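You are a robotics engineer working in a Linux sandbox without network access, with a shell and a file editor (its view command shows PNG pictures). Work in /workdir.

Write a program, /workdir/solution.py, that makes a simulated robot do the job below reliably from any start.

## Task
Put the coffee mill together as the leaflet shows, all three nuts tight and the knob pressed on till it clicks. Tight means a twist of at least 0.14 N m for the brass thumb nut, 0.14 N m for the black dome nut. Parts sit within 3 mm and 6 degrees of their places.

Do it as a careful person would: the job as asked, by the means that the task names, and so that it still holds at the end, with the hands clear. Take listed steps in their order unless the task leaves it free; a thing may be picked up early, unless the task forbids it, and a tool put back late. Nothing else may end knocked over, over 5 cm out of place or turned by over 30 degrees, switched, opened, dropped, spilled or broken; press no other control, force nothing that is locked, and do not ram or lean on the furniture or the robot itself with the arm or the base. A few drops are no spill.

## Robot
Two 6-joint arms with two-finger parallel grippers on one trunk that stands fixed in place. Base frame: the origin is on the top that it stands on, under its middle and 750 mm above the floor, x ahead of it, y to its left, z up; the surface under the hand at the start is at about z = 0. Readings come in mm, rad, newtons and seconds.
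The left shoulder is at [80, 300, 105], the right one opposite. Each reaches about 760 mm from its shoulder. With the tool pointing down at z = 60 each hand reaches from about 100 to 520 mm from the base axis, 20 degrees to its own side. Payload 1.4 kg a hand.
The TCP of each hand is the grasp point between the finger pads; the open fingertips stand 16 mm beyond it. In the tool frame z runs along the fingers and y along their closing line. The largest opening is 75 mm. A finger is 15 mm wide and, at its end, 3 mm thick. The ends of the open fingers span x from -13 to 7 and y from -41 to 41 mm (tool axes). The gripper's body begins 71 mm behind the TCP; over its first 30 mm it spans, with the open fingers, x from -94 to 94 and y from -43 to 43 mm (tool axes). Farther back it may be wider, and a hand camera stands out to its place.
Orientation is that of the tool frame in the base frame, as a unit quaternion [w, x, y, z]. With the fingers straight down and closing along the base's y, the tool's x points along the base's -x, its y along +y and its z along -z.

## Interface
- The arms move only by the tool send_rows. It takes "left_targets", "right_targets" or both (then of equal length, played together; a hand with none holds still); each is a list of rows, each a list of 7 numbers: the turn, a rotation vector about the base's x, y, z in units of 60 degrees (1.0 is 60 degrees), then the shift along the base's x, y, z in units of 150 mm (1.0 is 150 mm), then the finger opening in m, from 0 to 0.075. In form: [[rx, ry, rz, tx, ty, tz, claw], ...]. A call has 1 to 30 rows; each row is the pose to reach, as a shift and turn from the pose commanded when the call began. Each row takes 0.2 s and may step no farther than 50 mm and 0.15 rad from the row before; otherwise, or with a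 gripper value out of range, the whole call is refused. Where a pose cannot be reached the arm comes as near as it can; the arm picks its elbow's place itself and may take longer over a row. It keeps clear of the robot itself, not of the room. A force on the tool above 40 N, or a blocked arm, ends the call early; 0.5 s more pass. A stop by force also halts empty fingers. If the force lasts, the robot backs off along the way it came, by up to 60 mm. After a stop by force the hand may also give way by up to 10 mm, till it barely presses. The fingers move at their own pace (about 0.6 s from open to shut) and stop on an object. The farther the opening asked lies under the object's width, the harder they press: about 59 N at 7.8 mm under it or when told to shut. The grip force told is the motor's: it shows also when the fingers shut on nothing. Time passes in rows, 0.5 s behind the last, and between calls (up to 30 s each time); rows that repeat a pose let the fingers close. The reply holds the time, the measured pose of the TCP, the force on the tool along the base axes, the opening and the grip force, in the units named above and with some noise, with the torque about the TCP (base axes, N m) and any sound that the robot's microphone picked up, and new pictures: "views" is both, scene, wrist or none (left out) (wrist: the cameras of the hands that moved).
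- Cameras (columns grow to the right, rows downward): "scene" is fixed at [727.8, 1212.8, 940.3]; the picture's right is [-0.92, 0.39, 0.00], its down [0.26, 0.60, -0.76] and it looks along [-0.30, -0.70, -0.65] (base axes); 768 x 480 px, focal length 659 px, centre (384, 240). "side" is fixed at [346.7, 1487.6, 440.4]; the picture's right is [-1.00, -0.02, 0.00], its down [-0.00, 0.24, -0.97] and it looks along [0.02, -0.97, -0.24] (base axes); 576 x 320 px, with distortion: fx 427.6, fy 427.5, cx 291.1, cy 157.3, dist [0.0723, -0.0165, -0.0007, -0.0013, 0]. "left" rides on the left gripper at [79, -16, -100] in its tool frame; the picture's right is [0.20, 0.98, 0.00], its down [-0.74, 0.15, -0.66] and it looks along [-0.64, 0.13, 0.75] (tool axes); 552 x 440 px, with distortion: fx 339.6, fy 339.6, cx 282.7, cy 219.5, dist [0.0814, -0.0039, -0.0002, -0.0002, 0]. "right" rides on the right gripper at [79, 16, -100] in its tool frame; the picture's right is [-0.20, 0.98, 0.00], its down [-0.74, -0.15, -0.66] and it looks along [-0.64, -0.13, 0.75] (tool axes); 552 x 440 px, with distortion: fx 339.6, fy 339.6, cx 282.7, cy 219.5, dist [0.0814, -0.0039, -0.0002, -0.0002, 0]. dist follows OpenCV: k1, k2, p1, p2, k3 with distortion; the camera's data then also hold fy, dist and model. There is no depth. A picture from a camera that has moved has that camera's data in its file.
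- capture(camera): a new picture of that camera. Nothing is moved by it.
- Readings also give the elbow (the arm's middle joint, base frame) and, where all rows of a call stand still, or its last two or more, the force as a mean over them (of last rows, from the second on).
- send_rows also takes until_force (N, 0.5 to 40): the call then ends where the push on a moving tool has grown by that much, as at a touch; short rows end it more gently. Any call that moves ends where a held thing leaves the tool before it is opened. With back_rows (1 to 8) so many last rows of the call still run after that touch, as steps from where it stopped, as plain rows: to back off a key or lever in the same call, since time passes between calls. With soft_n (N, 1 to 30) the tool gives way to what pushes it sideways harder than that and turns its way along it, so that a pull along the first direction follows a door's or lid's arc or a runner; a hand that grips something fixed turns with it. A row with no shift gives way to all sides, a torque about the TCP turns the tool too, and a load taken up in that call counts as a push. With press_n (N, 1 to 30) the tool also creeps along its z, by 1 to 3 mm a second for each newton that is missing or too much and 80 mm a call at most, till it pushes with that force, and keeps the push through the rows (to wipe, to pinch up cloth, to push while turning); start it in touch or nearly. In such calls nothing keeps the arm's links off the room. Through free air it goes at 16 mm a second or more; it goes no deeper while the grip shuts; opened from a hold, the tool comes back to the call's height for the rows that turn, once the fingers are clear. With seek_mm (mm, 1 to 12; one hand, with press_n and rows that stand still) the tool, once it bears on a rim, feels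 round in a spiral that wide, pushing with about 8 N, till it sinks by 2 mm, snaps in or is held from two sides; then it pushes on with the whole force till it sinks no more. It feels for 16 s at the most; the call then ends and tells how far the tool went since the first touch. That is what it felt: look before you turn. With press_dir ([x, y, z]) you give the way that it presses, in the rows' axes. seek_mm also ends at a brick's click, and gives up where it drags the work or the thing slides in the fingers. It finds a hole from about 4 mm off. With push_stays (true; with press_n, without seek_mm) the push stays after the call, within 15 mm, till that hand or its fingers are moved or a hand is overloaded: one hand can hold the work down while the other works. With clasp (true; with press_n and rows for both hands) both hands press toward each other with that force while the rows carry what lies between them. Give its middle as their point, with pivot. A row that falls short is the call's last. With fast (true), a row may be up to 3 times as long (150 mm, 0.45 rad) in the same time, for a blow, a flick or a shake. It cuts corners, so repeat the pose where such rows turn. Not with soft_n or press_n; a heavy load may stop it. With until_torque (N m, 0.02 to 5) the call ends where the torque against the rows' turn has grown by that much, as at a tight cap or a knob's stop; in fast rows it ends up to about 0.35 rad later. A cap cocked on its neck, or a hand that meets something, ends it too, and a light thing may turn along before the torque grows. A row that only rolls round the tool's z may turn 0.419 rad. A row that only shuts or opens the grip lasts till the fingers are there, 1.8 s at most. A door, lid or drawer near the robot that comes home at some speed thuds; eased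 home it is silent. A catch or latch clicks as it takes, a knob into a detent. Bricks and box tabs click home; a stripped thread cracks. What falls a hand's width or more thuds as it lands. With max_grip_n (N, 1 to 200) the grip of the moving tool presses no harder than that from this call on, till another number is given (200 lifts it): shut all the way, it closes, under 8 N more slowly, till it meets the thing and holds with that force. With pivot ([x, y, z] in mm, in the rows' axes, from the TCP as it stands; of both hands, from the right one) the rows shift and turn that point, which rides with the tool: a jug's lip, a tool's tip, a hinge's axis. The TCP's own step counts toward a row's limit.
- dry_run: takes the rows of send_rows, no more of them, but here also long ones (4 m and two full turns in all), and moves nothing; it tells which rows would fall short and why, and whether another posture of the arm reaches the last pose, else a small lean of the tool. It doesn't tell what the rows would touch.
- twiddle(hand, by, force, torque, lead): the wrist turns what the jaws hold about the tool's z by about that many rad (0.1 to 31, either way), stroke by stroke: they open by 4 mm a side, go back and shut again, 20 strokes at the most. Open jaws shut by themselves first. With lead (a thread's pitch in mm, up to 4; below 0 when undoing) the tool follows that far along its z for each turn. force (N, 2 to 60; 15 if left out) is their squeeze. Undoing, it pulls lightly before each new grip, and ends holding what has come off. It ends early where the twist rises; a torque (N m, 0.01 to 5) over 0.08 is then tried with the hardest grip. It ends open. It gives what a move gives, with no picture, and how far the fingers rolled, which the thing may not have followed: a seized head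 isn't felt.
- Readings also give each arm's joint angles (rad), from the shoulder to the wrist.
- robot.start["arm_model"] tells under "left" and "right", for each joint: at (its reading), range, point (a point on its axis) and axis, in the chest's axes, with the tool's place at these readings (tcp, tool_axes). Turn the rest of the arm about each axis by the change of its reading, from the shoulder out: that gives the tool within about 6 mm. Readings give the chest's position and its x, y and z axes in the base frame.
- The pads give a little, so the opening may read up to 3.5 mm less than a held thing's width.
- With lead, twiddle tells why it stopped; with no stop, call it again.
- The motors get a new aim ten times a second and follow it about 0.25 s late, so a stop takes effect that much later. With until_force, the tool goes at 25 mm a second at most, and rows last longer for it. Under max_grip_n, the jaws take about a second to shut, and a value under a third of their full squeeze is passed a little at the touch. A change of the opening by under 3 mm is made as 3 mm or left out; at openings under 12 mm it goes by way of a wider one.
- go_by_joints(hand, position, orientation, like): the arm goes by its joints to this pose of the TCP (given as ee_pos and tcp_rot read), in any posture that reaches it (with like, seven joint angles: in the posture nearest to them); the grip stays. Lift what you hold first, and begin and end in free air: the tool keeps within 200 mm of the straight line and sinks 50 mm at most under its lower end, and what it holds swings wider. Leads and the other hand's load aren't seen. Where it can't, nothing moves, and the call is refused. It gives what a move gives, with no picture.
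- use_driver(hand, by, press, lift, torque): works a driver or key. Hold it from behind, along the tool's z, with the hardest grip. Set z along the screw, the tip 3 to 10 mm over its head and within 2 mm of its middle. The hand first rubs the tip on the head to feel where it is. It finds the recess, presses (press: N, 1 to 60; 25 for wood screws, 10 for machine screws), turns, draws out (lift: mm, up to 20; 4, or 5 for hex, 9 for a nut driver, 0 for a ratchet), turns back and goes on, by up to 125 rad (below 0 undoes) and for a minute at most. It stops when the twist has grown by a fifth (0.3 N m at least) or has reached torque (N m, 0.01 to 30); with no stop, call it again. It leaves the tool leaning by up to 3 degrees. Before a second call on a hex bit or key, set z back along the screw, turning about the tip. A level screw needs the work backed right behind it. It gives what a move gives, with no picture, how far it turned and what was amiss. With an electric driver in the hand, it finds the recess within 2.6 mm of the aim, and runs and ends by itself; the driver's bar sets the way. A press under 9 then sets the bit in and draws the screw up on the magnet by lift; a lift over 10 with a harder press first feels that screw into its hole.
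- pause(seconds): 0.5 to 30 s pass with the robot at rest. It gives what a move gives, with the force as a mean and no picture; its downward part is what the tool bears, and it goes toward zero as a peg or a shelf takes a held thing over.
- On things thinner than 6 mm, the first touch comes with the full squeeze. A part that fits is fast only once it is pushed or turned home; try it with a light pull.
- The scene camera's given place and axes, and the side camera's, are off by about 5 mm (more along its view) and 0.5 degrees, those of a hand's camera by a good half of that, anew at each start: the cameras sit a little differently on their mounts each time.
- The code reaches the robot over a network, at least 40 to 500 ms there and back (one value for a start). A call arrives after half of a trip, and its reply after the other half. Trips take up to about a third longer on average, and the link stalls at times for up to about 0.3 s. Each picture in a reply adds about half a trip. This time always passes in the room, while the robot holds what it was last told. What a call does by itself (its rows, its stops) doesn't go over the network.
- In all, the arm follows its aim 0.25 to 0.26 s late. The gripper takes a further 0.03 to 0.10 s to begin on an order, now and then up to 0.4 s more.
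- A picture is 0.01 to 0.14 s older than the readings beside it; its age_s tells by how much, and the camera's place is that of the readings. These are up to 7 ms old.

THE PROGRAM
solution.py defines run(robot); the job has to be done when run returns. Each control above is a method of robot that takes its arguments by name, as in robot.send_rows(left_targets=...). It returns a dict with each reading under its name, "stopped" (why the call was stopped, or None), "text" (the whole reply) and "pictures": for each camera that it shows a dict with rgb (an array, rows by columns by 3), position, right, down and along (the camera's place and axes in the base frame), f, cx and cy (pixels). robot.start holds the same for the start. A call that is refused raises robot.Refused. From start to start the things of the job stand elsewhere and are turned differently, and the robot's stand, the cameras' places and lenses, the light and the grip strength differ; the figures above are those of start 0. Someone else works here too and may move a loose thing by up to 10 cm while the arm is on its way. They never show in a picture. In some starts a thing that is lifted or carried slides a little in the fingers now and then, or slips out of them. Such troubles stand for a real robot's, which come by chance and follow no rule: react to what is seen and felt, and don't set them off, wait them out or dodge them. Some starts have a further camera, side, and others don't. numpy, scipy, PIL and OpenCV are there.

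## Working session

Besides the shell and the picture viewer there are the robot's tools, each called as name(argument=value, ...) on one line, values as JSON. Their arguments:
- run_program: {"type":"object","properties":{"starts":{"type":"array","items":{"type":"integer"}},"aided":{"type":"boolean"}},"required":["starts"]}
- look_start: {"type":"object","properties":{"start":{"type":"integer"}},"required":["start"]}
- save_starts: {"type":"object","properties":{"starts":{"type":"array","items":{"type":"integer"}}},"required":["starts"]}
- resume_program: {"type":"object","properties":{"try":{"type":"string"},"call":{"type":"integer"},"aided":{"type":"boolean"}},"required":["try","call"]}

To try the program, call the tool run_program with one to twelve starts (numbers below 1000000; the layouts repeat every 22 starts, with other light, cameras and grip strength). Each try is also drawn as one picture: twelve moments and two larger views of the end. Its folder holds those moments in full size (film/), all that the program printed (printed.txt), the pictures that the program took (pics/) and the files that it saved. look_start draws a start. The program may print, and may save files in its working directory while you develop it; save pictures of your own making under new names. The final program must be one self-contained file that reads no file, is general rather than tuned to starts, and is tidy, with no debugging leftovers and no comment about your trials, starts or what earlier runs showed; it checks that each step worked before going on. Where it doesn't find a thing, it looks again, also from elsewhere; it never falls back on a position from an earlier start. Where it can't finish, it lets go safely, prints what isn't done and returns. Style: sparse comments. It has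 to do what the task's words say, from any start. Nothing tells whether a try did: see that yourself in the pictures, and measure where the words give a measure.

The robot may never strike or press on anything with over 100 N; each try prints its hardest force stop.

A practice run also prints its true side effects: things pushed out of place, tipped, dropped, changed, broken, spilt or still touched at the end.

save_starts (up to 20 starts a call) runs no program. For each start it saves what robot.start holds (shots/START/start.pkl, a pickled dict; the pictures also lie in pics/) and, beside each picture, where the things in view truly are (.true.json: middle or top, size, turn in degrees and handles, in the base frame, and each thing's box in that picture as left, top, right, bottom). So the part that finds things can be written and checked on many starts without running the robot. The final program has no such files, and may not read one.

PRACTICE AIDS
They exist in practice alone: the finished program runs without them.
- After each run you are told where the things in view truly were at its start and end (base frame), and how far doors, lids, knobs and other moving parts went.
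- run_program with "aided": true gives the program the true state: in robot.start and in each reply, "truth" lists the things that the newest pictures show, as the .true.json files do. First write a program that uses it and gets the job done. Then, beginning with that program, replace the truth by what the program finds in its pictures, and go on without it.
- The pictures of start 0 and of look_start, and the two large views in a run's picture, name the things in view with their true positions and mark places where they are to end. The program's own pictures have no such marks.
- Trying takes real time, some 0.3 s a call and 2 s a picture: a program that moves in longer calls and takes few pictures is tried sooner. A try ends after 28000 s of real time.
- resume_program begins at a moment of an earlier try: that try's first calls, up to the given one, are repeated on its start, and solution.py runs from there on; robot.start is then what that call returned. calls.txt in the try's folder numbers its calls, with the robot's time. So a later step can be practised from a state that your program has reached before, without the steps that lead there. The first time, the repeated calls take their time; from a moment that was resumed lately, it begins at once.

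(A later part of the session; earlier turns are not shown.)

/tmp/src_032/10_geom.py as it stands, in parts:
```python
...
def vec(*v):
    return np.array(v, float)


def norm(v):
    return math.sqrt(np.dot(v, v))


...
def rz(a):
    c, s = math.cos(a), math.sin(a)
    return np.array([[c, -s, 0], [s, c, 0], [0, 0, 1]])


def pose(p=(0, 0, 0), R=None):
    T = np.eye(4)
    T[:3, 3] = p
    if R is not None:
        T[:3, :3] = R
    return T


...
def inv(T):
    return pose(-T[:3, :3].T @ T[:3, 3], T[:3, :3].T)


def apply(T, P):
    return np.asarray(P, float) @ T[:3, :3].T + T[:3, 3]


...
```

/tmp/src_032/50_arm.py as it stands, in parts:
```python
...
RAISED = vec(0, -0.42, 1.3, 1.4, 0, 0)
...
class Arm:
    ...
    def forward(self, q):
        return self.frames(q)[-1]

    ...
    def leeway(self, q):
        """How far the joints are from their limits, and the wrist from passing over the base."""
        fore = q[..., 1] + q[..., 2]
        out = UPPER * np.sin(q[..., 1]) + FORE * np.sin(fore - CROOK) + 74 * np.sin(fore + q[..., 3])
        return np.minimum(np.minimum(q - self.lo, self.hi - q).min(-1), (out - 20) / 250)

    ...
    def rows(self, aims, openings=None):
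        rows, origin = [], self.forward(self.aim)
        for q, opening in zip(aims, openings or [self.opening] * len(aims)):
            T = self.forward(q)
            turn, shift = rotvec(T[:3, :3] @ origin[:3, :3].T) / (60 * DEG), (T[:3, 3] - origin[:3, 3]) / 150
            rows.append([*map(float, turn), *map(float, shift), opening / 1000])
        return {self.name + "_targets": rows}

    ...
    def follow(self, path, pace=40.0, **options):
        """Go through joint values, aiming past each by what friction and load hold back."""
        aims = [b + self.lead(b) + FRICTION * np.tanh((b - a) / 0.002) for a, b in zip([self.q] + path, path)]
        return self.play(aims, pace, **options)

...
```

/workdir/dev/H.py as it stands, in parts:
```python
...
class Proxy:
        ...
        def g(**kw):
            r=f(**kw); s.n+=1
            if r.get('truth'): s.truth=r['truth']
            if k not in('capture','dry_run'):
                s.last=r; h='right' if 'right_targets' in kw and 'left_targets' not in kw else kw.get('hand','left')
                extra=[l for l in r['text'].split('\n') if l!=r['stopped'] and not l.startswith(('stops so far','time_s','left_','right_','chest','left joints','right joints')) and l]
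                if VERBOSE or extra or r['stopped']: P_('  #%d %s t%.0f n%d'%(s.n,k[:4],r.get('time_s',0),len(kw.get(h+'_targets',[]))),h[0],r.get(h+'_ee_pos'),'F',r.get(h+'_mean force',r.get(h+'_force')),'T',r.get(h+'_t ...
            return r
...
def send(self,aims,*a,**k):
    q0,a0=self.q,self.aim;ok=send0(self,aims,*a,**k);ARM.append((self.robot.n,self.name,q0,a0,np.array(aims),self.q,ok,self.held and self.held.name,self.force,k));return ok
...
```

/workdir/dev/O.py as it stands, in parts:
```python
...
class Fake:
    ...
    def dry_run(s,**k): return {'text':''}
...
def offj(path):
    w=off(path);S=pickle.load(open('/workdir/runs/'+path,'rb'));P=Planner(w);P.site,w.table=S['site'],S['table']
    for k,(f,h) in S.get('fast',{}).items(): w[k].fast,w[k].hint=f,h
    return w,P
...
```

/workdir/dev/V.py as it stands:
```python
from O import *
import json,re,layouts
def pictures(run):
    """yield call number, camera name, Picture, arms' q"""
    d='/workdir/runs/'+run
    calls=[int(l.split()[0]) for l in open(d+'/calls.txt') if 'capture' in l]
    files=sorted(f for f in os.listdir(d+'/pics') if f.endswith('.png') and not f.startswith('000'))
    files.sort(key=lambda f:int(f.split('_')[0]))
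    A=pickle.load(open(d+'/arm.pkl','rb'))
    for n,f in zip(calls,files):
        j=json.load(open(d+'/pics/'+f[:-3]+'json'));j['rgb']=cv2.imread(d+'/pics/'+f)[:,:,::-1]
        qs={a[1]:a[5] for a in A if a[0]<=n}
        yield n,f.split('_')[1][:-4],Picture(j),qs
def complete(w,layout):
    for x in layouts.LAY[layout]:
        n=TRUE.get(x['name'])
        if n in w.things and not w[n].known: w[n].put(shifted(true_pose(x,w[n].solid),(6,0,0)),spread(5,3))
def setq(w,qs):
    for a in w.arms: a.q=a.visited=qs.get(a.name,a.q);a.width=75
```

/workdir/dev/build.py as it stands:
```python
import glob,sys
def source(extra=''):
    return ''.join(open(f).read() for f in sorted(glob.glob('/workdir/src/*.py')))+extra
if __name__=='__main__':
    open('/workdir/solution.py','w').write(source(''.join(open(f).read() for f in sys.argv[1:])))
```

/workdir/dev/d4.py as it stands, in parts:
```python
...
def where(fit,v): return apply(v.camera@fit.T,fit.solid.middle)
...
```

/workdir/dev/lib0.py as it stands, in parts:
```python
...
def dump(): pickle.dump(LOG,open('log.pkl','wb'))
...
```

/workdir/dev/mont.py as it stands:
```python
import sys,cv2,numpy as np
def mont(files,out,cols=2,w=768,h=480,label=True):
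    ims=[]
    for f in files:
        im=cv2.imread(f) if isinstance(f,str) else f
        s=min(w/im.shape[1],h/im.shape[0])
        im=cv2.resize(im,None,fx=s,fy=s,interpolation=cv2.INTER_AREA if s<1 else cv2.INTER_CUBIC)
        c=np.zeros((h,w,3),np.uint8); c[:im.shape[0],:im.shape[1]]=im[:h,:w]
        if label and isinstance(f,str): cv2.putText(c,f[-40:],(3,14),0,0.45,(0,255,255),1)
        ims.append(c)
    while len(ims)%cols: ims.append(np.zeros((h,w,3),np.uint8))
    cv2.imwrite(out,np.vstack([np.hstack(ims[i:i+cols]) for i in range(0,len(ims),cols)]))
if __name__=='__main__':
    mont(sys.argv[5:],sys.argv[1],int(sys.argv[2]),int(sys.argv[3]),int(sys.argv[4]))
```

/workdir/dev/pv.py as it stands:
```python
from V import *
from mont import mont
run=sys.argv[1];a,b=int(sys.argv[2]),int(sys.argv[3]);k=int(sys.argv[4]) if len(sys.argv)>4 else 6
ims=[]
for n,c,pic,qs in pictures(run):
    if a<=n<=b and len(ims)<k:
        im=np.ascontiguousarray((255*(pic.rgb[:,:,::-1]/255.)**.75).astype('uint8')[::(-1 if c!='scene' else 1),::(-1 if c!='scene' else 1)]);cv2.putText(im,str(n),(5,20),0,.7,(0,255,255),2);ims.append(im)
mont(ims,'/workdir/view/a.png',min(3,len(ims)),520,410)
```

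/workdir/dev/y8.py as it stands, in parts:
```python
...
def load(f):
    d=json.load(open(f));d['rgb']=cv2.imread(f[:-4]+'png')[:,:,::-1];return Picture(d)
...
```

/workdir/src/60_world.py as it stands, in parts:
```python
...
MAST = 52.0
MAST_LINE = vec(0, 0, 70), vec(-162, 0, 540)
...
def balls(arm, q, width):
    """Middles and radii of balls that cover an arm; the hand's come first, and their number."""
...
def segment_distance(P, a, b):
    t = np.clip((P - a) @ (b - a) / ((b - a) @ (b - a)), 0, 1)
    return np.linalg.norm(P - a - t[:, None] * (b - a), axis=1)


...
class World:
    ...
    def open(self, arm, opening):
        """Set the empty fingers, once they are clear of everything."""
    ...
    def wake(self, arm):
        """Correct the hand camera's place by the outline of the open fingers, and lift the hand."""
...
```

```bash
cd /workdir; grep -h "^  note" runs/038_*/log.txt | sed -E "s/.*note \('([a-z]+)[ 12]*', 'worth ([0-9.]+)'.*/\1 \2/" | sort | awk '{a[$1]=a[$1]" "$2} END{for(k in a) print k, a[k]}'; for s in 323 324 326 328 308 309 314 320; do echo "== $s: $(grep -c TROUBLE runs/038_start$s/log.txt) $(grep 'crank error' runs/038_start$s/log.txt) $(grep -c '^  peck' runs/038_start$s/log.txt) pecks, $(grep -c '^  rub' runs/038_start$s/log.txt) rubs, $(grep -c ACROSS runs/038_start$s/log.txt) across $(grep -c meet runs/038_start$s/log.txt) meets"; done; cd dev;  python pv.py 038_start311 545 553 4
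```

```text
wheel  0.47 0.50 0.57 0.58 0.58 0.59 0.63 0.63 0.64 0.72 0.72 0.72 0.75
nut  0.46 0.48 0.49 0.50 0.51 0.51 0.52 0.52 0.54 0.56 0.56 0.56 0.59 0.60 0.62 0.62 0.63 0.63 0.64 0.65 0.66 0.66 0.68 0.69 0.70 0.71 0.72 0.73 0.74 0.76 0.79
hopper  0.49 0.58 0.58 0.58 0.60 0.63 0.64 0.65 0.70 0.76 0.78 0.78 0.78 0.84
block  0.69 0.70 0.75 0.79 0.80 0.80 0.81 0.82 0.83 0.83 0.84 0.85
lid  0.62 0.66 0.66 0.67 0.69 0.79 0.79 0.80 0.83 0.84 0.85 0.85 0.85
body  0.62 0.66 0.67 0.70 0.71 0.73 0.73 0.80 0.81 0.83 0.85 0.86
easel  0.78 0.79 0.81 0.94 0.95 0.95 1.11 1.11 1.12 1.13 1.15 1.16
ring  0.58 0.61 0.64 0.65 0.66 0.66 0.68 0.70 0.70 0.70 0.71 0.73 0.78
knob  0.62 0.62 0.62 0.63 0.65 0.66 0.68 0.72 0.73 0.74 0.77 0.78 0.79
drawer  0.65 0.73 0.73 0.74 0.75 0.75 0.77 0.79 0.82 0.82 0.85 0.85 0.88 0.89 0.90
crank  0.62 0.63 0.67 0.73 0.74 0.75 0.76 0.78 0.80 0.81 0.82 0.83 0.83 0.83
dome  0.45 0.50 0.52 0.55 0.56 0.56 0.56 0.57 0.59 0.62 0.63 0.63 0.64 0.75 0.75
== 323: 0 crank error 1.3176208962818086 2 pecks, 0 rubs, 3 across 0 meets
== 324: 3 crank error -0.26947909332412495 3 pecks, 2 rubs, 3 across 0 meets
== 326: 0 crank error 1.1511657705670084 3 pecks, 1 rubs, 3 across 0 meets
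== 328: 0 crank error -1.2932523309793644 4 pecks, 1 rubs, 4 across 0 meets
== 308: 0 crank error 0.5193877935755542 4 pecks, 0 rubs, 4 across 0 meets
== 309: 0 crank error -0.3003385383732489 3 pecks, 1 rubs, 2 across 0 meets
== 314: 0 crank error 1.279188012370238 4 pecks, 1 rubs, 4 across 0 meets
== 320: 1 crank error 0.5120107831067873 4 pecks, 1 rubs, 3 across 3 meets
```

View /workdir/view/a.png

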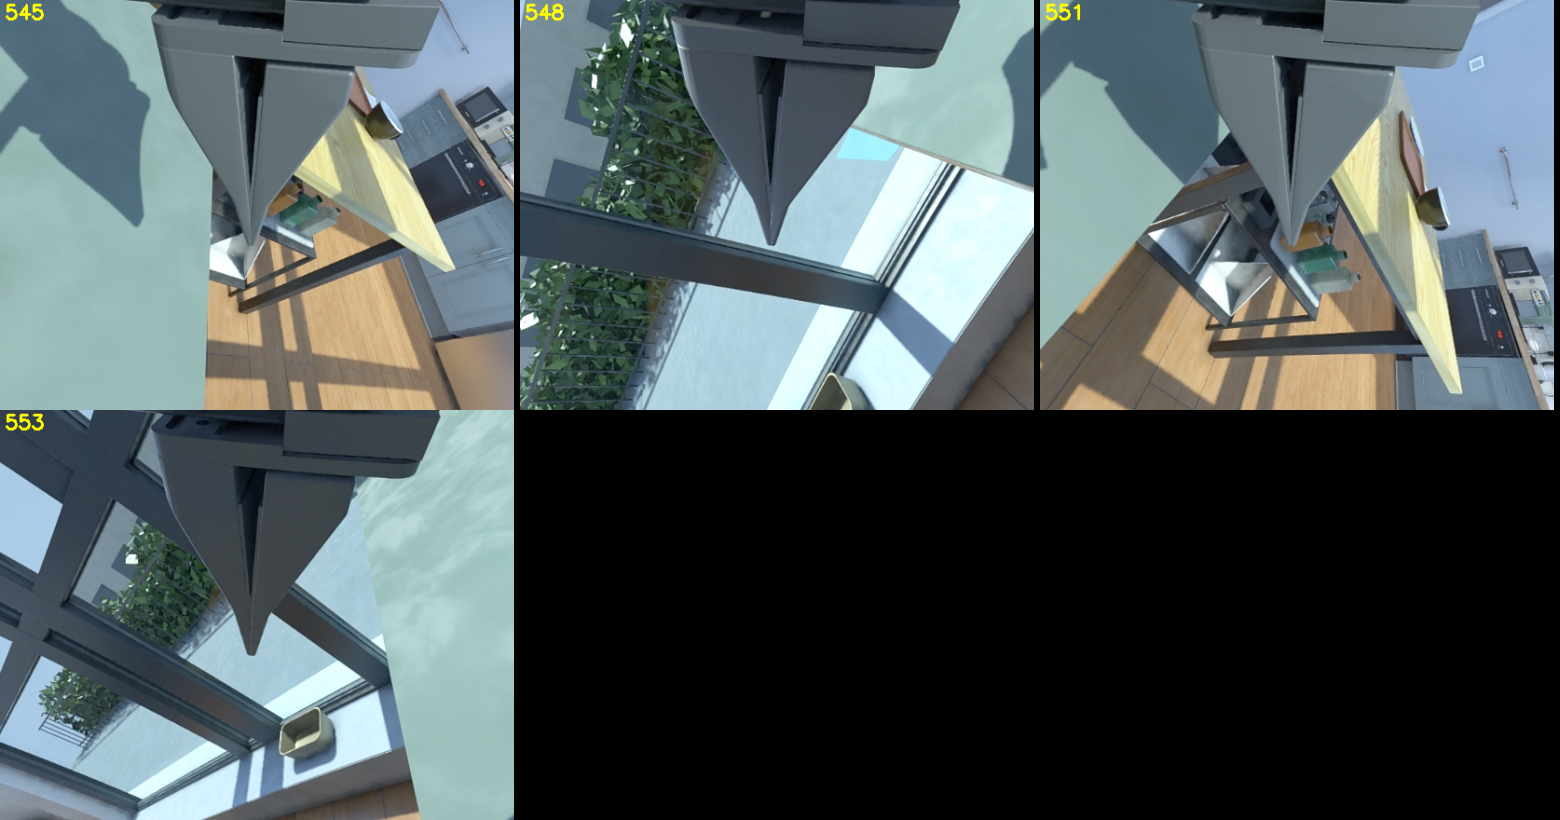

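```bash
cd /workdir; for f in runs/0{2[89],3[0-8]}_*/log.txt; do awk -v f=$(basename $(dirname $f)) '/TROUBLE.*slipped/{match($0,/the [a-z]+( [12])? slipped/); n=substr($0,RSTART+4,RLENGTH-12); w=$0; sub(/.*call [0-9]+ /,"",w); gsub(/work advance advance |follow play <genexpr> send send/,"",w); pend=1; lost=""} pend&&/LOST/&&lost==""{lost=$0; sub(/.*array/,"",lost)} pend&&(/^  note/||/^  in_seat/){x=$0; gsub(/array|np.float64/,"",x); print f, n, "|", w, "|", lost, substr(x,1,85); pend=0} END{if(pend) print f,n,w,lost,"NOT FOUND"}' $f; done | cut -c1-230
```

```text
028_start220 knob fit_knob insert fetch take grasp jaws send send LOST knob [ 1.53 -0.12 19.94] [{'name': 'crank knob', 'centre': [363.0, 264.0, 174.0], 'size': [29.0, 29.0, 40.0], 'yaw': 0.0, 'tilt': 1, 'foot_top_z': [153.0, 194.
028_start222 wheel fit insert lower travel  LOST wheel [-3.28 -0.07 13.59] [{'name': 'grind wheel', 'centre': [353.0, -47.0, 5.0], 'size': [40.0, 40.0, 10.0], 'yaw': -11.0, 'tilt': 0, 'foot_top_z': [0.0, 10.0]}] NOT FOUND
028_start228 knob fit_knob insert fetch take grasp travel park travel  LOST knob [ 1.76  0.07 19.84] [{'name': 'crank knob', 'centre': [114.0, -9.0, 176.0], 'size': [29.0, 29.0, 40.0], 'yaw': 49.0, 'tilt': 4, 'foot_top_z': [155.0,
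028_start232 drawer fit_drawer insert lower travel  LOST drawer [  3.   -43.06  26.01] [{'name': 'grounds drawer', 'centre': [239.0, 690.0, 21.0], 'size': [104.0, 136.0, 42.0], 'yaw': -85.0, 'tilt': 0, 'foot_top_z': [0.0, 42.0]}] 
028_start233 hopper fit insert fetch rearrange shift take grasp jaws send send LOST hopper [ 16.54 -38.59  24.53] [{'name': 'copper hopper', 'centre': [711.0, 444.0, 23.0], 'size': [127.0, 127.0, 46.0], 'yaw': 93.0, 'tilt': 0, 'fo
031_start267 lid | fit insert fetch take line  | ([-93.,  79.,  26.]))   note ('lid', 'worth 0.82', ([-90.,  79.,   7.]), 'yaw -5 tilt 0', (([ 1.,  2., -0.]
031_start270 wheel | fit insert fetch take line  | ([376., -95.,  36.]))   note ('wheel', 'worth 0.64', ([376., -93.,   5.]), 'yaw -4 tilt 0', (([-6., -1., -0
031_start272 hopper | fit insert fetch rearrange shift put line  | ([480., 567.,  42.]))   note ('hopper', 'worth 0.71', ([464., 559.,  23.]), 'yaw 69 tilt 0', (([ 3., -4., -
031_start283 nut 1 | fit_nut insert lower travel  | ([459., 248., 141.]))   note ('nut 1', 'worth 0.86', ([588., 501.,   7.]), 'yaw 3 tilt 0', (([ 0., -0., -1.
032_start296 hopper fit insert lower watch check travel  ([384., 107., 194.])) NOT FOUND
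032_start303 nut 1 | fit_nut insert lower travel  | ([417., 475., 147.]))   note ('nut 1', 'worth 0.64', ([417., 528.,  10.]), 'yaw 126 tilt 53', (([-2., -1., 
032_start305 knob | fit_knob press play <genexpr> send send | ([264., 241., 111.]))   note ('knob', 'worth 0.64', ([ 177., -120.,   13.]), 'yaw 142 tilt 80', (([-2., -6.
032_start307 nut 1 | fit_nut insert fetch take line  | ([331., 359.,  37.]))   note ('nut 1', 'worth 0.56', ([347., 362.,  11.]), 'yaw 21 tilt 90', (([10., -1.,  
038_start311 ring | fit insert fetch take line  | ([201., 138.,  55.]))   note ('ring', 'worth 0.73', ([206., 140.,  11.]), 'yaw 28 tilt 0', None)
038_start311 nut 2 | fit_nut insert fetch take line  | ([454., 395.,  46.]))   note ('nut 2', 'worth 0.46', ([704., 645.,  11.]), 'yaw 75 tilt 90', None)
038_start312 drawer | recover put_back put travel  | ([106., 576.,  69.]))   note ('drawer', 'worth 0.73', ([106., 569.,  21.]), 'yaw 86 tilt 0', None)
038_start317 hopper | fit insert lower pass_gate line  | ([297.,  11., 165.]))   in_seat ('hopper', ([-5.52, -3.22, 17.18]), -2.6926619263071276)
038_start317 nut 2 | fit_nut insert lower travel  | ([576., 277., 103.]))   note ('nut 2', 'worth 0.69', ([657., 204.,   7.]), 'yaw 131 tilt 180', None)
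038_start320 crank | fit insert lower travel  | ([293., 352., 116.]))   note ('crank', 'worth 0.76', ([304., 451.,  12.]), 'yaw -159 tilt 0', None)
038_start324 nut 2 | fit_nut insert fetch take line  | ([409., 301.,  52.]))   note ('nut 2', 'worth 0.71', ([399., 270.,  10.]), 'yaw -143 tilt 53', None)
038_start324 lid | fit insert lower travel  | ([ 203., -116.,  143.]))   note ('lid', 'worth 0.85', ([ 148., -150.,    7.]), 'yaw -3 tilt 0', None)
```

```bash
cd /workdir/dev; cat > c1.py <<'E'
from V import *
import glob
w,P=offj('038_start321/ck_lid.pkl')
for a in w.arms:
    for n in a.errors+[a.wander]: n.T=np.eye(4)
    a.sag.total[:]=0
def own(arm,q,width):
    Pp,r,hand=balls(arm,q,width);post=arm.base[:3,3]
    a=segment_distance(Pp[:hand],post*(1,1,0),post)-66-r[:hand];b=segment_distance(Pp[:hand],post,Pp[-4])-48-r[:hand]
    T=arm.forward(q);k=a.argmin();j=b.argmin()
    m=np.minimum(np.hypot(Pp[:,0],Pp[:,1]),segment_distance(Pp,*MAST_LINE))-MAST-r
    return 'base %.0f at%s z%.0f | upper %.0f at%s | mast %.0f'%(a.min(),apply(inv(T),Pp[k]).round(),Pp[k,2],b.min(),apply(inv(T),Pp[j]).round(),m.min())
for f in sorted(glob.glob('/workdir/runs/03[128]_*/log.txt')):
    A={a[0]:a for a in pickle.load(open(f[:-7]+'arm.pkl','rb'))} if os.path.exists(f[:-7]+'arm.pkl') else {}
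    for l in open(f):
        m=re.search(r'#(\d+) send.* w ([\d.]+) .*row (\d+): the arm would meet ([^;]*); short by ([\d.]+)',l)
        if m and int(m[3])>1:
            n=int(m[1]);a=A.get(n) or A.get(n+1)
            if not a: continue
            arm=w.left if a[1]=='left' else w.right;q=a[4][int(m[3])-1]
            print(f[14:26],n,arm.name[0],m[4][:16],m[5],'w',m[2],q,own(arm,q,float(m[2])))
E
python c1.py
```

```text
031_start269 46 r the other arm 35.0 w 75.0 [ 1.22  0.66  0.65  1.24  0.52 -1.6 ] base 401 at[-55. -45. -79.] z281 | upper 191 at[ -44.    0. -160.] | mast 65
031_start273 1108 l the robot's body 10.0 w 41.6 [-0.78 -0.6   2.5   1.27 -0.45 -1.44] base 3 at[  6. -44. -55.] z109 | upper 21 at[  6. -44. -55.] | mast 121
031_start273 1114 l the robot's body 5.0 w 38.6 [-0.78 -0.59  2.51  1.24 -0.43 -1.44] base 6 at[-10. -32. -79.] z132 | upper 24 at[-10. -32. -79.] | mast 121
031_start273 1156 l the robot's body 5.0 w 39.1 [-0.29 -0.45  2.59  1.19 -0.32  1.18] base -1 at[-32.  32. -79.] z112 | upper 17 at[-32.  32. -79.] | mast 104
031_start273 1159 l the robot's body 4.0 w 39.1 [-0.31 -0.43  2.59  1.18 -0.31  1.2 ] base 1 at[-32.  32. -79.] z111 | upper 19 at[-32.  32. -79.] | mast 103
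031_start273 1175 l the robot's body 3.0 w 39.1 [-0.77 -0.58  2.52  1.22 -0.43 -1.45] base 6 at[-10. -32. -79.] z129 | upper 24 at[-10. -32. -79.] | mast 122
031_start273 1222 l the robot's body 7.0 w 43.0 [-0.78 -0.6   2.5   1.27 -0.44 -1.45] base 3 at[  6. -44. -55.] z109 | upper 21 at[  6. -44. -55.] | mast 121
031_start273 1225 l the robot's body 6.0 w 39.1 [-0.77 -0.58  2.51  1.23 -0.44 -1.45] base 6 at[-10. -32. -79.] z131 | upper 24 at[-10. -32. -79.] | mast 122
031_start273 1228 l the robot's body 5.0 w 39.1 [-0.77 -0.57  2.54  1.19 -0.44 -1.45] base 4 at[-10. -32. -79.] z122 | upper 22 at[-10. -32. -79.] | mast 122
031_start273 1312 l the robot's body 10.0 w 43.0 [-1.18 -0.51  2.46  1.21 -0.12 -1.06] base 9 at[  6. -44. -55.] z115 | upper 27 at[  6. -44. -55.] | mast 92
031_start273 1318 l the robot's body 6.0 w 39.1 [-1.17 -0.49  2.5   1.15 -0.11 -1.06] base 14 at[  6. -42. -55.] z102 | upper 32 at[  6. -42. -55.] | mast 91
031_start273 1479 l the robot's body 9.0 w 44.4 [-0.77 -0.6   2.5   1.26 -0.45 -1.45] base 2 at[  6. -45. -55.] z109 | upper 20 at[  6. -45. -55.] | mast 121
031_start273 1485 l the robot's body 8.0 w 39.3 [-0.77 -0.58  2.55  1.19 -0.43 -1.45] base 3 at[-10. -32. -79.] z121 | upper 21 at[-10. -32. -79.] | mast 122
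031_start273 1954 l the robot's body 8.0 w 41.6 [-0.78 -0.6   2.49  1.27 -0.44 -1.44] base 4 at[  6. -44. -55.] z111 | upper 22 at[  6. -44. -55.] | mast 120
031_start273 1960 l the robot's body 4.0 w 38.6 [-0.78 -0.58  2.49  1.25 -0.43 -1.44] base 7 at[-10. -32. -79.] z135 | upper 25 at[-10. -32. -79.] | mast 121
031_start273 2414 l the robot's body 9.0 w 41.6 [-0.5  -0.53  2.51  1.36 -0.64 -1.77] base -1 at[-10. -32. -79.] z131 | upper 17 at[-10. -32. -79.] | mast 142
031_start273 2417 l the robot's body 10.0 w 38.6 [-0.49 -0.51  2.56  1.28 -0.63 -1.77] base -1 at[-10. -32. -79.] z116 | upper 17 at[-10. -32. -79.] | mast 143
031_start273 2420 l the robot's body 7.0 w 38.6 [-0.49 -0.51  2.57  1.26 -0.63 -1.76] base -0 at[-10. -32. -79.] z113 | upper 18 at[-10. -32. -79.] | mast 143
031_start273 2893 l the robot's body 7.0 w 41.9 [-0.92 -0.53  2.48  1.27 -0.35 -1.57] base 11 at[-10. -32. -79.] z133 | upper 29 at[-10. -32. -79.] | mast 103
031_start273 2915 l the robot's body 5.0 w 43.0 [-1.25 -0.45  2.42  1.36  0.37  1.81] base 16 at[-21.  43. -45.] z114 | upper 34 at[-21.  43. -45.] | mast 41
031_start273 2920 l the robot's body 6.0 w 39.1 [-1.25 -0.42  2.44  1.31  0.38  1.75] base 20 at[-10.  32. -79.] z131 | upper 38 at[-10.  32. -79.] | mast 43
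032_start288 467 l the robot's body 17.0 w 63.2 [-1.98 -0.65  2.49  1.12  0.18  0.72] base 13 at[  6.  55. -55.] z115 | upper 31 at[  6.  55. -55.] | mast 37
032_start288 475 l the robot's body 8.0 w 59.3 [-1.99 -0.63  2.49  1.09  0.16  0.75] base 18 at[  6.  53. -55.] z111 | upper 36 at[  6.  53. -55.] | mast 35
032_start292 56 r the other arm 13.0 w 75.0 [ 1.21  0.52  0.79  1.43  0.37 -1.91] base 341 at[-78. -46. -79.] z285 | upper 172 at[-78. -46. -79.] | mast 68
032_start295 930 l the robot's body 4.0 w 33.3 [-0.82 -0.21  2.64  0.98 -0.98  1.61] base 28 at[-78.  32. -79.] z82 | upper 48 at[-78.  32. -79.] | mast 22
038_start317 374 l the robot's body 22.0 w 0.0 [ 1.14  0.15  2.37  1.44  0.24 -1.15] base 25 at[-37. -10. -18.] z62 | upper 39 at[-32. -32. -79.] | mast 246
038_start320 44 l the robot's body 3.0 w 74.9 [-0.53 -0.71  2.3   1.45 -0.1  -1.22] base -1 at[  6. -48. -18.] z132 | upper 17 at[  6. -48. -18.] | mast 163
038_start320 574 l the robot's body 4.0 w 41.6 [ 1.24 -0.54  2.64  0.93 -0.25 -0.91] base 4 at[  87.  -17. -107.] z96 | upper 22 at[  87.  -17. -107.] | mast 99
038_start321 469 l the robot's body 6.0 w 38.6 [-1.36  0.12  2.2   1.27 -0.11  0.23] base 47 at[ 6. 22. 15.] z38 | upper 33 at[  87.  -17. -107.] | mast 27
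038_start321 487 l the robot's body 7.0 w 62.6 [-1.54 -0.54  2.42  1.17 -0.16 -1.25] base 22 at[  6. -54. -55.] z120 | upper 40 at[  6. -54. -55.] | mast 24
038_start321 501 l the robot's body 6.0 w 62.7 [-1.54 -0.55  2.42  1.13 -0.14 -0.99] base 22 at[  6. -54. -55.] z121 | upper 40 at[  6. -54. -55.] | mast 24
038_start321 514 l the robot's body 4.0 w 62.7 [-1.54 -0.55  2.42  1.13 -0.15 -0.99] base 24 at[  6. -54. -55.] z121 | upper 42 at[  6. -54. -55.] | mast 24
038_start321 533 l the robot's body 8.0 w 62.7 [-1.42 -0.56  2.43  1.19 -0.27 -1.38] base 20 at[  6. -54. -55.] z118 | upper 38 at[  6. -54. -55.] | mast 42
038_start321 547 l the robot's body 3.0 w 62.7 [-1.42 -0.6   2.44  1.13 -0.26 -1.1 ] base 19 at[  6. -54. -55.] z119 | upper 37 at[  6. -54. -55.] | mast 42
038_start321 561 l the robot's body 12.0 w 62.7 [-1.47 -0.53  2.42  1.2  -0.27 -1.34] base 18 at[  6. -54. -55.] z119 | upper 36 at[  6. -54. -55.] | mast 36
038_start321 574 l the robot's body 11.0 w 62.7 [-1.56 -0.52  2.42  1.27 -0.18 -1.77] base 20 at[-47. -53. -45.] z119 | upper 38 at[-47. -53. -45.] | mast 25
```

```bash
cd /workdir; cat > dev/x15.py <<'E'
def run(robot):
    w=World(robot);rng=np.random.default_rng(5);out=[]
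    for a in w.arms: w.wake(a)
    w.right.follow([w.right.rest]);arm=w.left;arm.follow([RAISED])
    while len(out)<2400:
        q=rng.uniform((-2.1,-.95,1.7,.3,-1.1,-2.3),(2.1,.7,2.75,1.65,1.1,2.3));width=rng.choice([0,25,45,60,75])
        if arm.leeway(q)<0.02: continue
        P,r,hand=balls(arm,q,width);post=arm.base[:3,3]
        own=(np.minimum(segment_distance(P[:hand],post*(1,1,0),post)-66,segment_distance(P[:hand],post,P[-4])-48)-r[:hand]).min()
        mast=(np.minimum(np.hypot(P[:,0],P[:,1]),segment_distance(P,*MAST_LINE))-MAST-r).min()
        if (P[:,2]-r)[:hand].min()<0 or not -12<min(own,mast)<55: continue
        top=RAISED+q*(1,0,0,0,0,1)
        aims=[*np.linspace(arm.aim,top,5)[1:],*np.linspace(top,q,5)[1:]]
        t=robot.dry_run(**arm.rows(aims,[float(width)]*len(aims)))['text']
        out.append((q,width,t))
    pickle.dump(out,open('probe.pkl','wb'));print(out[0][2],out[1][2])
E
python dev/build.py dev/H.py dev/x15.py
```

```text
(no output)
```

run_program(starts=[321], aided=true)

```text
start 321: the program ran to its end; ended at 333 s after 2406 calls; force stops 0; side effects: none; picture: runs/039_start321/film.png
truly, at the start (base frame, mm): coffee mill body middle [359.0, 165.0, 47.0], turned 138.0 degrees; grounds drawer middle [451.0, 418.0, 21.0], turned -135.0 degrees; ring burr middle [271.0, 394.0, 11.0], turned -57.0 degrees; burr spindle middle [174.0, 114.0, 63.0], turned -126.0 degrees; copper hopper middle [728.0, 454.0, 23.0], turned 95.0 degrees; hopper lid middle [111.0, -146.0, 7.0], turned 147.0 degrees; grind wheel middle [52.0, 167.0, 5.0], turned 155.0 degrees; steel crank middle [285.0, 305.0, 12.0], turned -123.0 degrees; brass thumb nut middle [550.0, 283.0, 8.0], turned -158.0 degrees; brass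 thumb nut middle [411.0, 314.0, 8.0], turned 56.0 degrees; black dome nut middle [134.0, -21.0, 10.0], turned -20.0 degrees; crank knob middle [347.0, 482.0, 13.0], turned -150.0 degrees; leaflet middle [530.0, 9.0, 133.0], turned -138.0 degrees; spindle block middle [174.0, 114.0, 7.0], turned -126.0 degrees
truly, at the end (base frame, mm): coffee mill body middle [359.0, 165.0, 47.0], turned 138.0 degrees; grounds drawer middle [451.0, 418.0, 21.0], turned -135.0 degrees; ring burr middle [271.0, 394.0, 11.0], turned -57.0 degrees; burr spindle middle [174.0, 114.0, 63.0], turned -126.0 degrees; copper hopper middle [728.0, 454.0, 23.0], turned 95.0 degrees; hopper lid middle [111.0, -146.0, 7.0], turned 147.0 degrees; grind wheel middle [52.0, 167.0, 5.0], turned 155.0 degrees; steel crank middle [285.0, 305.0, 12.0], turned -123.0 degrees; brass thumb nut middle [550.0, 283.0, 8.0], turned -158.0 degrees; brass thumb nut middle [411.0, 314.0, 8.0], turned 56.0 degrees; black dome nut middle [134.0, -21.0, 10.0], turned -20.0 degrees; crank knob middle [347.0, 482.0, 13.0], turned -150.0 degrees; spindle block middle [174.0, 114.0, 7.0], turned -126.0 degrees
every row is in reach left hand would fall short: row 8 (row 8: the arm would meet the robot's body; short by 9.0 mm and 0.035 rad; no clear posture reaches the last pose from here; it does with the tool turned by [0.227, -0.07, -0.105] rad about the base axes)
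```

```bash
cd /workdir/dev; cat > c2.py <<'E'
from V import *
import collections
w,P=offj('038_start321/ck_lid.pkl');arm=w.left
for n in arm.errors+[arm.wander]: n.T=np.eye(4)
arm.sag.total[:]=0
D=pickle.load(open('/workdir/runs/039_start321/probe.pkl','rb'));R=[]
print(collections.Counter(re.sub(r'[\d.]+','',t.split(';')[0])[:110] for _,_,t in D).most_common(8))
for q,width,t in D:
    bad='row 8: the arm would meet' in t
    if not bad and 'row 8:' in t: continue
    m=re.search(r'row 8: the arm would meet[^;]*; short by ([\d.]+)',t)
    Pp,r,hand=balls(arm,q,width);post=arm.base[:3,3]
    a=(segment_distance(Pp[:hand],post*(1,1,0),post)-66-r[:hand]).min();b=(segment_distance(Pp[:hand],post,Pp[-4])-48-r[:hand]).min()
    mast=(np.minimum(np.hypot(Pp[:,0],Pp[:,1]),segment_distance(Pp,*MAST_LINE))-MAST-r).min()
    R.append((*q,width,bad,float(m[1]) if m else 0,a,b,mast))
R=np.array(R);np.save('/tmp/probe.npy',R);bad=R[:,7]>0;own=R[:,9:11].min(1)
print(len(R),bad.mean())
for lo in range(-15,55,5):
    s=(own>=lo)&(own<lo+5)&(R[:,11]>60);t=(R[:,11]>=lo)&(R[:,11]<lo+5)&(own>55)
    print(lo,'own',s.sum(),bad[s].mean().round(2) if s.any() else '', 'mast',t.sum(),bad[t].mean().round(2) if t.any() else '')
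s=(R[:,11]>60)
import matplotlib;matplotlib.use('Agg');import matplotlib.pyplot as plt
f,ax=plt.subplots(1,2,figsize=(14,7));ax[0].scatter(R[s,9],R[s,10],c=bad[s],s=8,cmap='bwr');ax[1].scatter(R[s,0],own[s],c=bad[s],s=8,cmap='bwr');f.savefig('/workdir/view/a.png')
E
python c2.py
```

```text
[('every row is in reach', 2005), ("left hand would fall short: row  (row : the arm would meet the robot's body", 259), ('left hand would fall short: row  (row : joint  at its end ( is at the shoulder)', 76), ('left hand would fall short: row ,  (row : joint  at its end ( is at the shoulder)', 27), ("left hand would fall short: row , ,  (row : the arm would meet the robot's body", 12), ("left hand would fall short: row ,  (row : the arm would meet the robot's body", 12), ('left hand would fall short: row , ,  (row : joint  at its end ( is at the shoulder)', 3), ('left hand would fall short: row , , ,  (row : joint  at its end ( is at the shoulder)', 2)]
2379 0.1067675493905002
-15 own 33 0.64 mast 26 0.04
-10 own 71 0.7 mast 38 0.03
-5 own 90 0.48 mast 51 0.0
0 own 91 0.33 mast 48 0.06
5 own 82 0.29 mast 41 0.0
10 own 81 0.16 mast 49 0.0
15 own 97 0.1 mast 43 0.0
20 own 104 0.04 mast 58 0.0
25 own 90 0.06 mast 58 0.0
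30 own 112 0.01 mast 60 0.0
35 own 91 0.04 mast 64 0.0
40 own 121 0.02 mast 64 0.0
45 own 118 0.0 mast 72 0.0
50 own 126 0.0 mast 85 0.0Traceback (most recent call last):
  File "/workdir/dev/c2.py", line 22, in <module>
    import matplotlib;matplotlib.use('Agg');import matplotlib.pyplot as plt
    ^^^^^^^^^^^^^^^^^
ModuleNotFoundError: No module named 'matplotlib'
```

```bash
cd /workdir/dev; cat > c3.py <<'E'
from V import *
from scipy.optimize import minimize
w,P=offj('038_start321/ck_lid.pkl');arm=w.left
for n in arm.errors+[arm.wander]: n.T=np.eye(4)
arm.sag.total[:]=0
R=np.load('/tmp/probe.npy');R=R[(R[:,11]>10)&(R[:,9:11].min(1)<60)];bad=R[:,7]>0
Q=[];E=[]
for x in R:
    Pp,r,hand=balls(arm,x[:6],x[6]);F=arm.base@pose(R=rz(x[0]));k=np.r_[np.arange(0,hand-27,3),np.arange(hand-27,hand)]
    Q.append(apply(inv(F),Pp[k]));E.append(apply(inv(F),Pp[-4]))
Q=np.array(Q);E=np.array(E);r=r[k];g=np.r_[np.zeros(len(k)-27),[1]*20,2,3,3,4,4,4,4].astype(int)
def seg(Q,a,b):
    d=b-a;t=np.clip(np.sum((Q-a)*d,-1)/np.sum(d*d,-1),0,1);return np.linalg.norm(Q-a-t[...,None]*d,axis=-1)
def parts(p):
    A=seg(Q,vec(p[0],-p[2],p[1]),vec(p[0],p[2],p[1]))-p[3]
    B=seg(Q,vec(0,0,-105),vec(0,0,-40))-p[4]
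    S=vec(20,0,0);C=seg(Q,S,E[:,None])-p[5]
    m=r+np.r_[0,p[6:10]][g]
    return np.stack([A-m,B-m,C-m])
def loss(p):
    d=parts(p).min((0,2));z=np.where(bad,d,-d)/3
    return np.log1p(np.logaddexp(0,z)).sum()
best=None
for p0 in ([20,0,20,55,55,48,0,0,0,0],[20,0,5,65,50,45,0,5,0,0]):
    o=minimize(loss,p0,method='Powell',options=dict(maxfev=1500));print(o.fun,o.x.round(1))
    if best is None or o.fun<best.fun: best=o
D=parts(best.x);d=D.min((0,2))
for lo in range(-20,40,4):
    s=(d>=lo)&(d<lo+4);print(lo,s.sum(),bad[s].mean().round(2) if s.any() else '')
import collections
print(collections.Counter((D[:,i].min(1).argmin(),g[D[:,i].min(0).argmin()]) for i in np.flatnonzero(bad&(d<4))))
for i in np.flatnonzero(bad&(d>6)): print(R[i].round(2),d[i].round(),D[:,i].min(1).round(),g[D[:,i].min(0).argmin()])
E
time python c3.py
```

```text
239.74167595305 [-71.8   0.   20.   55.   84.2  59.6  -6.2 -26.5 -31.6  -9.5]
239.68768385900654 [-134.5    0.     5.    65.    83.9   60.7   -7.4  -28.    -3.9  -16.3]
-20 23 0.7
-16 30 0.77
-12 35 0.8
-8 57 0.68
-4 54 0.67
0 61 0.36
4 83 0.33
8 89 0.1
12 86 0.08
16 76 0.08
20 96 0.04
24 107 0.05
28 89 0.02
32 106 0.02
36 90 0.01
Counter({(np.int64(2), np.int64(1)): 67, (np.int64(1), np.int64(0)): 36, (np.int64(1), np.int64(1)): 28, (np.int64(2), np.int64(0)): 23, (np.int64(2), np.int64(2)): 16, (np.int64(2), np.int64(3)): 6, (np.int64(1), np.int64(2)): 2})
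[  1.92   0.13   2.57   1.02  -1.01   0.17   0.     1.    19.    34.32  18.31 241.01] 24.0 [167.  24.  26.] 1
[  1.54   0.37   2.28   1.35   0.06  -1.35   0.     1.    43.    32.16  68.52 269.51] 15.0 [180.  15.  48.] 0
[ -0.55  -0.32   2.55   1.4    1.    -1.95  75.     1.    34.    15.94  26.66 193.73] 11.0 [130.  25.  11.] 1
[-0.94 -0.03  2.63  1.03 -1.02  0.71 25.    1.   18.   31.45 49.41 59.83] 25.0 [159.  25.  29.] 1
[-2.05 -0.82  2.59  1.03  0.13 -1.08  0.    1.    6.   13.47 31.47 65.  ] 8.0 [149.  21.   8.] 1
[  1.76   0.19   2.25   1.49  -0.46  -1.88   0.     1.    44.    41.33  66.14 249.14] 24.0 [186.  24.  44.] 0
[-1.28  0.06  2.46  1.31 -0.57  0.78 25.    1.   15.   25.88 39.97 58.91] 17.0 [157.  17.  19.] 0
[  1.32  -0.33   2.56   1.04   0.65  -1.24  25.     1.     5.    39.09  57.15 146.16] 32.0 [175.  32.  33.] 1
[ -0.59  -0.47   2.37   1.48  -0.47  -1.66   0.     1.    15.    16.    32.06 142.02] 10.0 [148.  15.  10.] 1
[ -0.31  -0.06   2.61   1.11  -0.95   0.13   0.     1.     9.    14.71   8.58 102.17] 7.0 [146.   7.  13.] 1
[  1.8   -0.19   2.57   0.6   -0.91  -0.47   0.     1.     9.    -2.37  24.65 184.41] 8.0 [163.   8.  23.] 2
[  2.07  -0.08   2.42   1.    -1.03  -0.81  60.     1.     5.    -6.03  13.37 210.83] 8.0 [158.   8.   9.] 2
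[  1.22   0.14   2.51   1.13  -0.64   1.03  60.     1.    20.    23.26  49.48 246.01] 7.0 [157.   7.  27.] 0
[-1.57 -0.46  2.48  1.19  0.09  1.84  0.    1.   14.   22.97 40.97 19.12] 17.0 [160.  29.  17.] 1
[-1.27 -0.54  2.56  1.24  1.09  1.48 45.    1.    9.   23.75 41.75 79.87] 23.0 [149.  33.  23.] 1
[  1.36  -0.12   2.45   1.19  -0.08  -1.31   0.     1.    57.    27.49  45.49 201.18] 20.0 [169.  20.  21.] 0
[-1.35  0.19  2.26  1.39 -0.24  0.91 45.    1.   10.   34.62 57.72 34.4 ] 17.0 [162.  17.  30.] 0
[-1.22 -0.41  2.72  0.49 -1.08 -0.65 25.    1.   41.   -3.95 38.39 22.27] 6.0 [168.   6.  26.] 2
[  1.31  -0.16   2.42   1.11  -0.    -1.09  60.     1.    28.    29.04  48.79 190.14] 16.0 [170.  16.  22.] 0
[  0.    -0.38   2.41   1.38  -0.55  -1.72  25.     1.     5.    18.76  36.72 206.  ] 13.0 [158.  17.  13.] 0
[  1.39   0.08   2.36   1.37  -0.42   1.36  25.     1.    58.    35.92  52.92 240.38] 29.0 [175.  30.  29.] 1
[-1.06  0.44  2.23  1.36 -0.46  0.52 60.    1.   27.   40.83 59.51 51.73] 23.0 [164.  23.  38.] 0
[  1.37  -0.31   2.46   1.2   -0.39  -1.27  45.     1.    17.    14.55  32.81 151.31] 6.0 [155.   6.   9.] 0
[  1.54   0.15   2.39   1.14   0.96   1.     0.     1.    20.     9.31  41.96 247.59] 19.0 [178.  19.  41.] 2
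[ 0.86 -0.67  2.71  0.91  0.31  1.85  0.    1.   14.   17.11 35.62 98.79] 11.0 [153.  11.  11.] 1
[  1.73  -0.13   2.41   1.07  -0.3   -1.02   0.     1.    16.    38.44  56.43 197.84] 42.0 [184.  44.  42.] 1
[  1.54  -0.01   2.45   0.95   0.76  -0.13  45.     1.    14.    -3.61   4.88 227.81] 7.0 [147.  30.   7.] 2
[-1.36 -0.58  2.55  1.07 -0.25 -1.53 60.    1.   12.   19.26 37.26 51.48] 11.0 [161.  11.  11.] 0
[-1.06  0.03  2.72  0.81 -1.05  0.89  0.    1.   29.   34.61 54.85 58.66] 24.0 [161.  24.  36.] 1
[  1.84  -0.09   2.27   1.2   -0.1   -0.72   0.     1.     4.    42.21  45.39 208.4 ] 47.0 [184.  49.  47.] 3
[ 1.43 -0.62  2.65  0.89  0.45  1.25 45.    1.   19.   25.32 43.53 79.91] 19.0 [167.  20.  19.] 1
[-1.02  0.14  2.29  1.37 -0.15  1.13  0.    1.   19.   47.21 61.43 24.83] 29.0 [181.  29.  40.] 0
[  1.33   0.45   2.15   1.33  -0.11  -0.03  75.     1.     6.    29.14  13.49 277.87] 11.0 [179.  11.  18.] 0
[  1.82  -0.26   2.37   1.22  -0.13  -1.2    0.     1.    20.    39.67  57.54 169.54] 33.0 [181.  42.  33.] 1
[  0.31  -0.75   2.45   1.29   0.23  -1.74  45.     1.     9.    10.46  28.46 157.01] 6.0 [143.  22.   6.] 0
[  1.3   -0.08   2.26   1.4    0.43   0.67  75.     1.     4.    29.21  31.33 211.16] 24.0 [157.  24.  34.] 0
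[ -0.34  -0.92   2.47   1.01  -0.93  -0.92  60.     1.     6.    -6.25  11.75 127.49] 8.0 [152.  21.   8.] 2
[-1.18 -0.01  2.4   1.33  0.28 -1.65 45.    1.   70.   22.13 40.54 82.  ] 15.0 [160.  16.  15.] 0
[  0.41  -0.42   2.7    1.     0.85   1.85   0.     1.     8.    16.99  38.49 172.05] 7.0 [153.   7.  17.] 1
[-1.68 -0.5   2.72  0.91  0.85 -1.33  0.    1.   23.   25.12 45.02 28.04] 15.0 [158.  15.  23.] 1
[ -0.61  -0.52   2.62   1.17  -0.91  -1.99  25.     1.     5.    18.38  36.41 103.54] 13.0 [149.  14.  13.] 1
[-1.27 -0.81  2.74  0.76  0.03  0.74  0.    1.   10.   22.17 41.09 88.25] 15.0 [158.  15.  16.] 1
[-0.66 -0.7   2.57  0.65 -0.88 -0.33 75.    1.    6.   -7.54 10.46 68.23] 8.0 [152.  14.   8.] 2
[  1.36   0.35   2.37   1.36  -0.37   1.4    0.     1.    65.    28.91  49.3  268.23] 19.0 [174.  19.  26.] 1
[-1.17  0.36  2.07  1.51 -0.26  0.14 25.    1.    3.   43.16 28.83 54.09] 27.0 [178.  27.  37.] 0
[-1.35 -0.18  2.35  1.35  0.41  1.93  0.    1.   13.   45.15 62.09 13.66] 38.0 [184.  48.  38.] 1
[-1.4  -0.55  2.46  0.97  0.54 -0.27  0.    1.   10.   -6.46  5.23 43.37] 10.0 [126.  35.  10.] 2
[-1.06 -0.32  2.6   0.69 -0.93 -0.77 25.    1.   14.    0.28 32.7  39.41] 10.0 [170.  10.  27.] 2
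[-1.38  0.23  2.35  1.28 -0.52  0.42 75.    1.   19.   20.94 40.92 16.61] 8.0 [148.   8.  18.] 0
[  0.08  -0.57   2.57   0.63   0.08  -0.33  25.     1.     6.    -4.88  13.2  197.18] 11.0 [154.  13.  11.] 2
real	0m54.810s
user	0m48.748s
sys	0m5.505s
```

```bash
cd /workdir/dev; cat > c3.py <<'E'
from V import *
from scipy.optimize import minimize
w,P=offj('038_start321/ck_lid.pkl');arm=w.left
for n in arm.errors+[arm.wander]: n.T=np.eye(4)
arm.sag.total[:]=0
R=np.load('/tmp/probe.npy');R=R[(R[:,11]>10)&(R[:,9:11].min(1)<55)];bad=R[:,7]>0
Q=[];E=[];W=[]
for x in R:
    Pp,r,hand=balls(arm,x[:6],x[6]);F=arm.base@pose(R=rz(x[0]));k=np.r_[np.arange(0,hand-27,5),np.arange(hand-27,hand)]
    Q.append(apply(inv(F),Pp[k]));E.append(apply(inv(F),Pp[-4]));W.append(Pp[k]-arm.base[:3,3])
Q=np.array(Q,'f4');E=np.array(E,'f4');W=np.array(W,'f4');r=r[k];g=np.r_[np.zeros(len(k)-27),[1]*20,2,3,3,4,4,4,4].astype(int)
def seg(Q,a,b):
    d=b-a;t=np.clip(np.einsum('...i,...i',Q-a,d)/np.sum(d*d,-1),0,1);v=Q-a-t[...,None]*d;return np.sqrt(np.einsum('...i,...i',v,v))
C0=seg(Q,vec(20,0,0),E[:,None])
def parts(p):
    A=np.sqrt((Q[...,0]-p[0])**2+np.maximum(np.abs(Q[...,1])-p[2],0)**2+(Q[...,2]-p[1])**2)-p[3]
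    B=np.sqrt((W[...,0]-p[10])**2+np.maximum(np.abs(W[...,1])-p[11],0)**2+np.maximum(W[...,2]-p[12],0)**2)-p[4]
    m=r+np.r_[0,p[6:10]][g]
    return np.stack([A-m,B-m,C0-p[5]-m])
def loss(p):
    d=parts(p).min((0,2));z=np.where(bad,d,-d)/3
    return np.log1p(np.logaddexp(0,z)).sum()
rng=np.random.default_rng(0);mu=vec(20,0,10,60,60,50,-3,-15,-10,-10,0,50,-70);S=np.eye(13)*15**2
for it in range(45):
    X=rng.multivariate_normal(mu,S,60);L=np.array([loss(x) for x in X]);e=X[np.argsort(L)[:14]]
    S=.75*S+.25*((e-mu).T@(e-mu)/14);mu=e.mean(0)
print(loss(mu),mu.round(1))
D=parts(mu);d=D.min((0,2))
for lo in range(-20,40,4):
    s=(d>=lo)&(d<lo+4);print(lo,s.sum(),bad[s].mean().round(2) if s.any() else '')
import collections
print(collections.Counter((int(D[:,i].min(1).argmin()),int(g[D[:,i].min(0).argmin()])) for i in np.flatnonzero(bad&(d<4))))
for i in np.flatnonzero(bad&(d>8)): print(R[i,:9].round(2),d[i].round(),D[:,i].min(1).round(),g[D[:,i].min(0).argmin()])
E
time python c3.py
```

```text
179.70143850705318 [ 18.7  -2.4 -22.   67.2  38.9  46.7   0.3 -18.2 -45.9  -7.2   4.3  76.6 -62. ]
-20 20 0.7
-16 29 0.83
-12 40 0.85
-8 54 0.87
-4 55 0.67
0 85 0.36
4 72 0.19
8 78 0.09
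12 92 0.05
16 88 0.03
20 87 0.0
24 111 0.02
28 98 0.01
32 90 0.0
36 94 0.0
Counter({(0, 1): 87, (1, 0): 44, (1, 1): 32, (0, 0): 17, (0, 2): 11, (2, 2): 8, (1, 2): 7, (2, 1): 5})
[-0.55 -0.32  2.55  1.4   1.   -1.95 75.    1.   34.  ] 17.0 [20. 71. 17.] 1
[-0.76 -0.31  2.26  1.49 -0.15  0.41  0.    1.   18.  ] 15.0 [15. 17. 19.] 0
[ 0.47 -0.57  2.42  1.06  0.63 -0.18 60.    1.   12.  ] 10.0 [24. 62. 10.] 2
[-0.31 -0.06  2.61  1.11 -0.95  0.13  0.    1.    9.  ] 15.0 [15. 16. 19.] 1
[-1.57 -0.46  2.48  1.19  0.09  1.84  0.    1.   14.  ] 10.0 [10. 18. 24.] 1
[ 1.39  0.08  2.36  1.37 -0.42  1.36 25.    1.   58.  ] 16.0 [18. 16. 35.] 1
[ 1.73 -0.13  2.41  1.07 -0.3  -1.02  0.    1.   16.  ] 16.0 [33. 16. 48.] 0
[ 1.54 -0.01  2.45  0.95  0.76 -0.13 45.    1.   14.  ] 11.0 [16. 31. 11.] 2
[ 1.84 -0.09  2.27  1.2  -0.1  -0.72  0.    1.    4.  ] 31.0 [49. 31. 53.] 0
[-1.09  0.24  2.61  1.17  0.9  -1.36 25.    1.   54.  ] 9.0 [ 9. 13. 17.] 1
[ 1.82 -0.26  2.37  1.22 -0.13 -1.2   0.    1.   20.  ] 25.0 [25. 27. 39.] 1
[-1.18 -0.01  2.4   1.33  0.28 -1.65 45.    1.   70.  ] 9.0 [ 9. 21. 24.] 1
[ 0.41 -0.42  2.7   1.    0.85  1.85  0.    1.    8.  ] 14.0 [14. 16. 23.] 1
[-0.61 -0.52  2.62  1.17 -0.91 -1.99 25.    1.    5.  ] 13.0 [13. 20. 19.] 1
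[-1.35 -0.18  2.35  1.35  0.41  1.93  0.    1.   13.  ] 27.0 [30. 27. 44.] 0
[-1.4  -0.55  2.46  0.97  0.54 -0.27  0.    1.   10.  ] 14.0 [21. 59. 14.] 2
[ 0.08 -0.57  2.57  0.63  0.08 -0.33 25.    1.    6.  ] 8.0 [ 8. 48. 15.] 2
[-0.36 -0.81  2.68  0.66  0.51  0.37 75.    1.    7.  ] 10.0 [10. 26. 19.] 2
real	0m6.190s
user	0m6.259s
sys	0m0.070s
```

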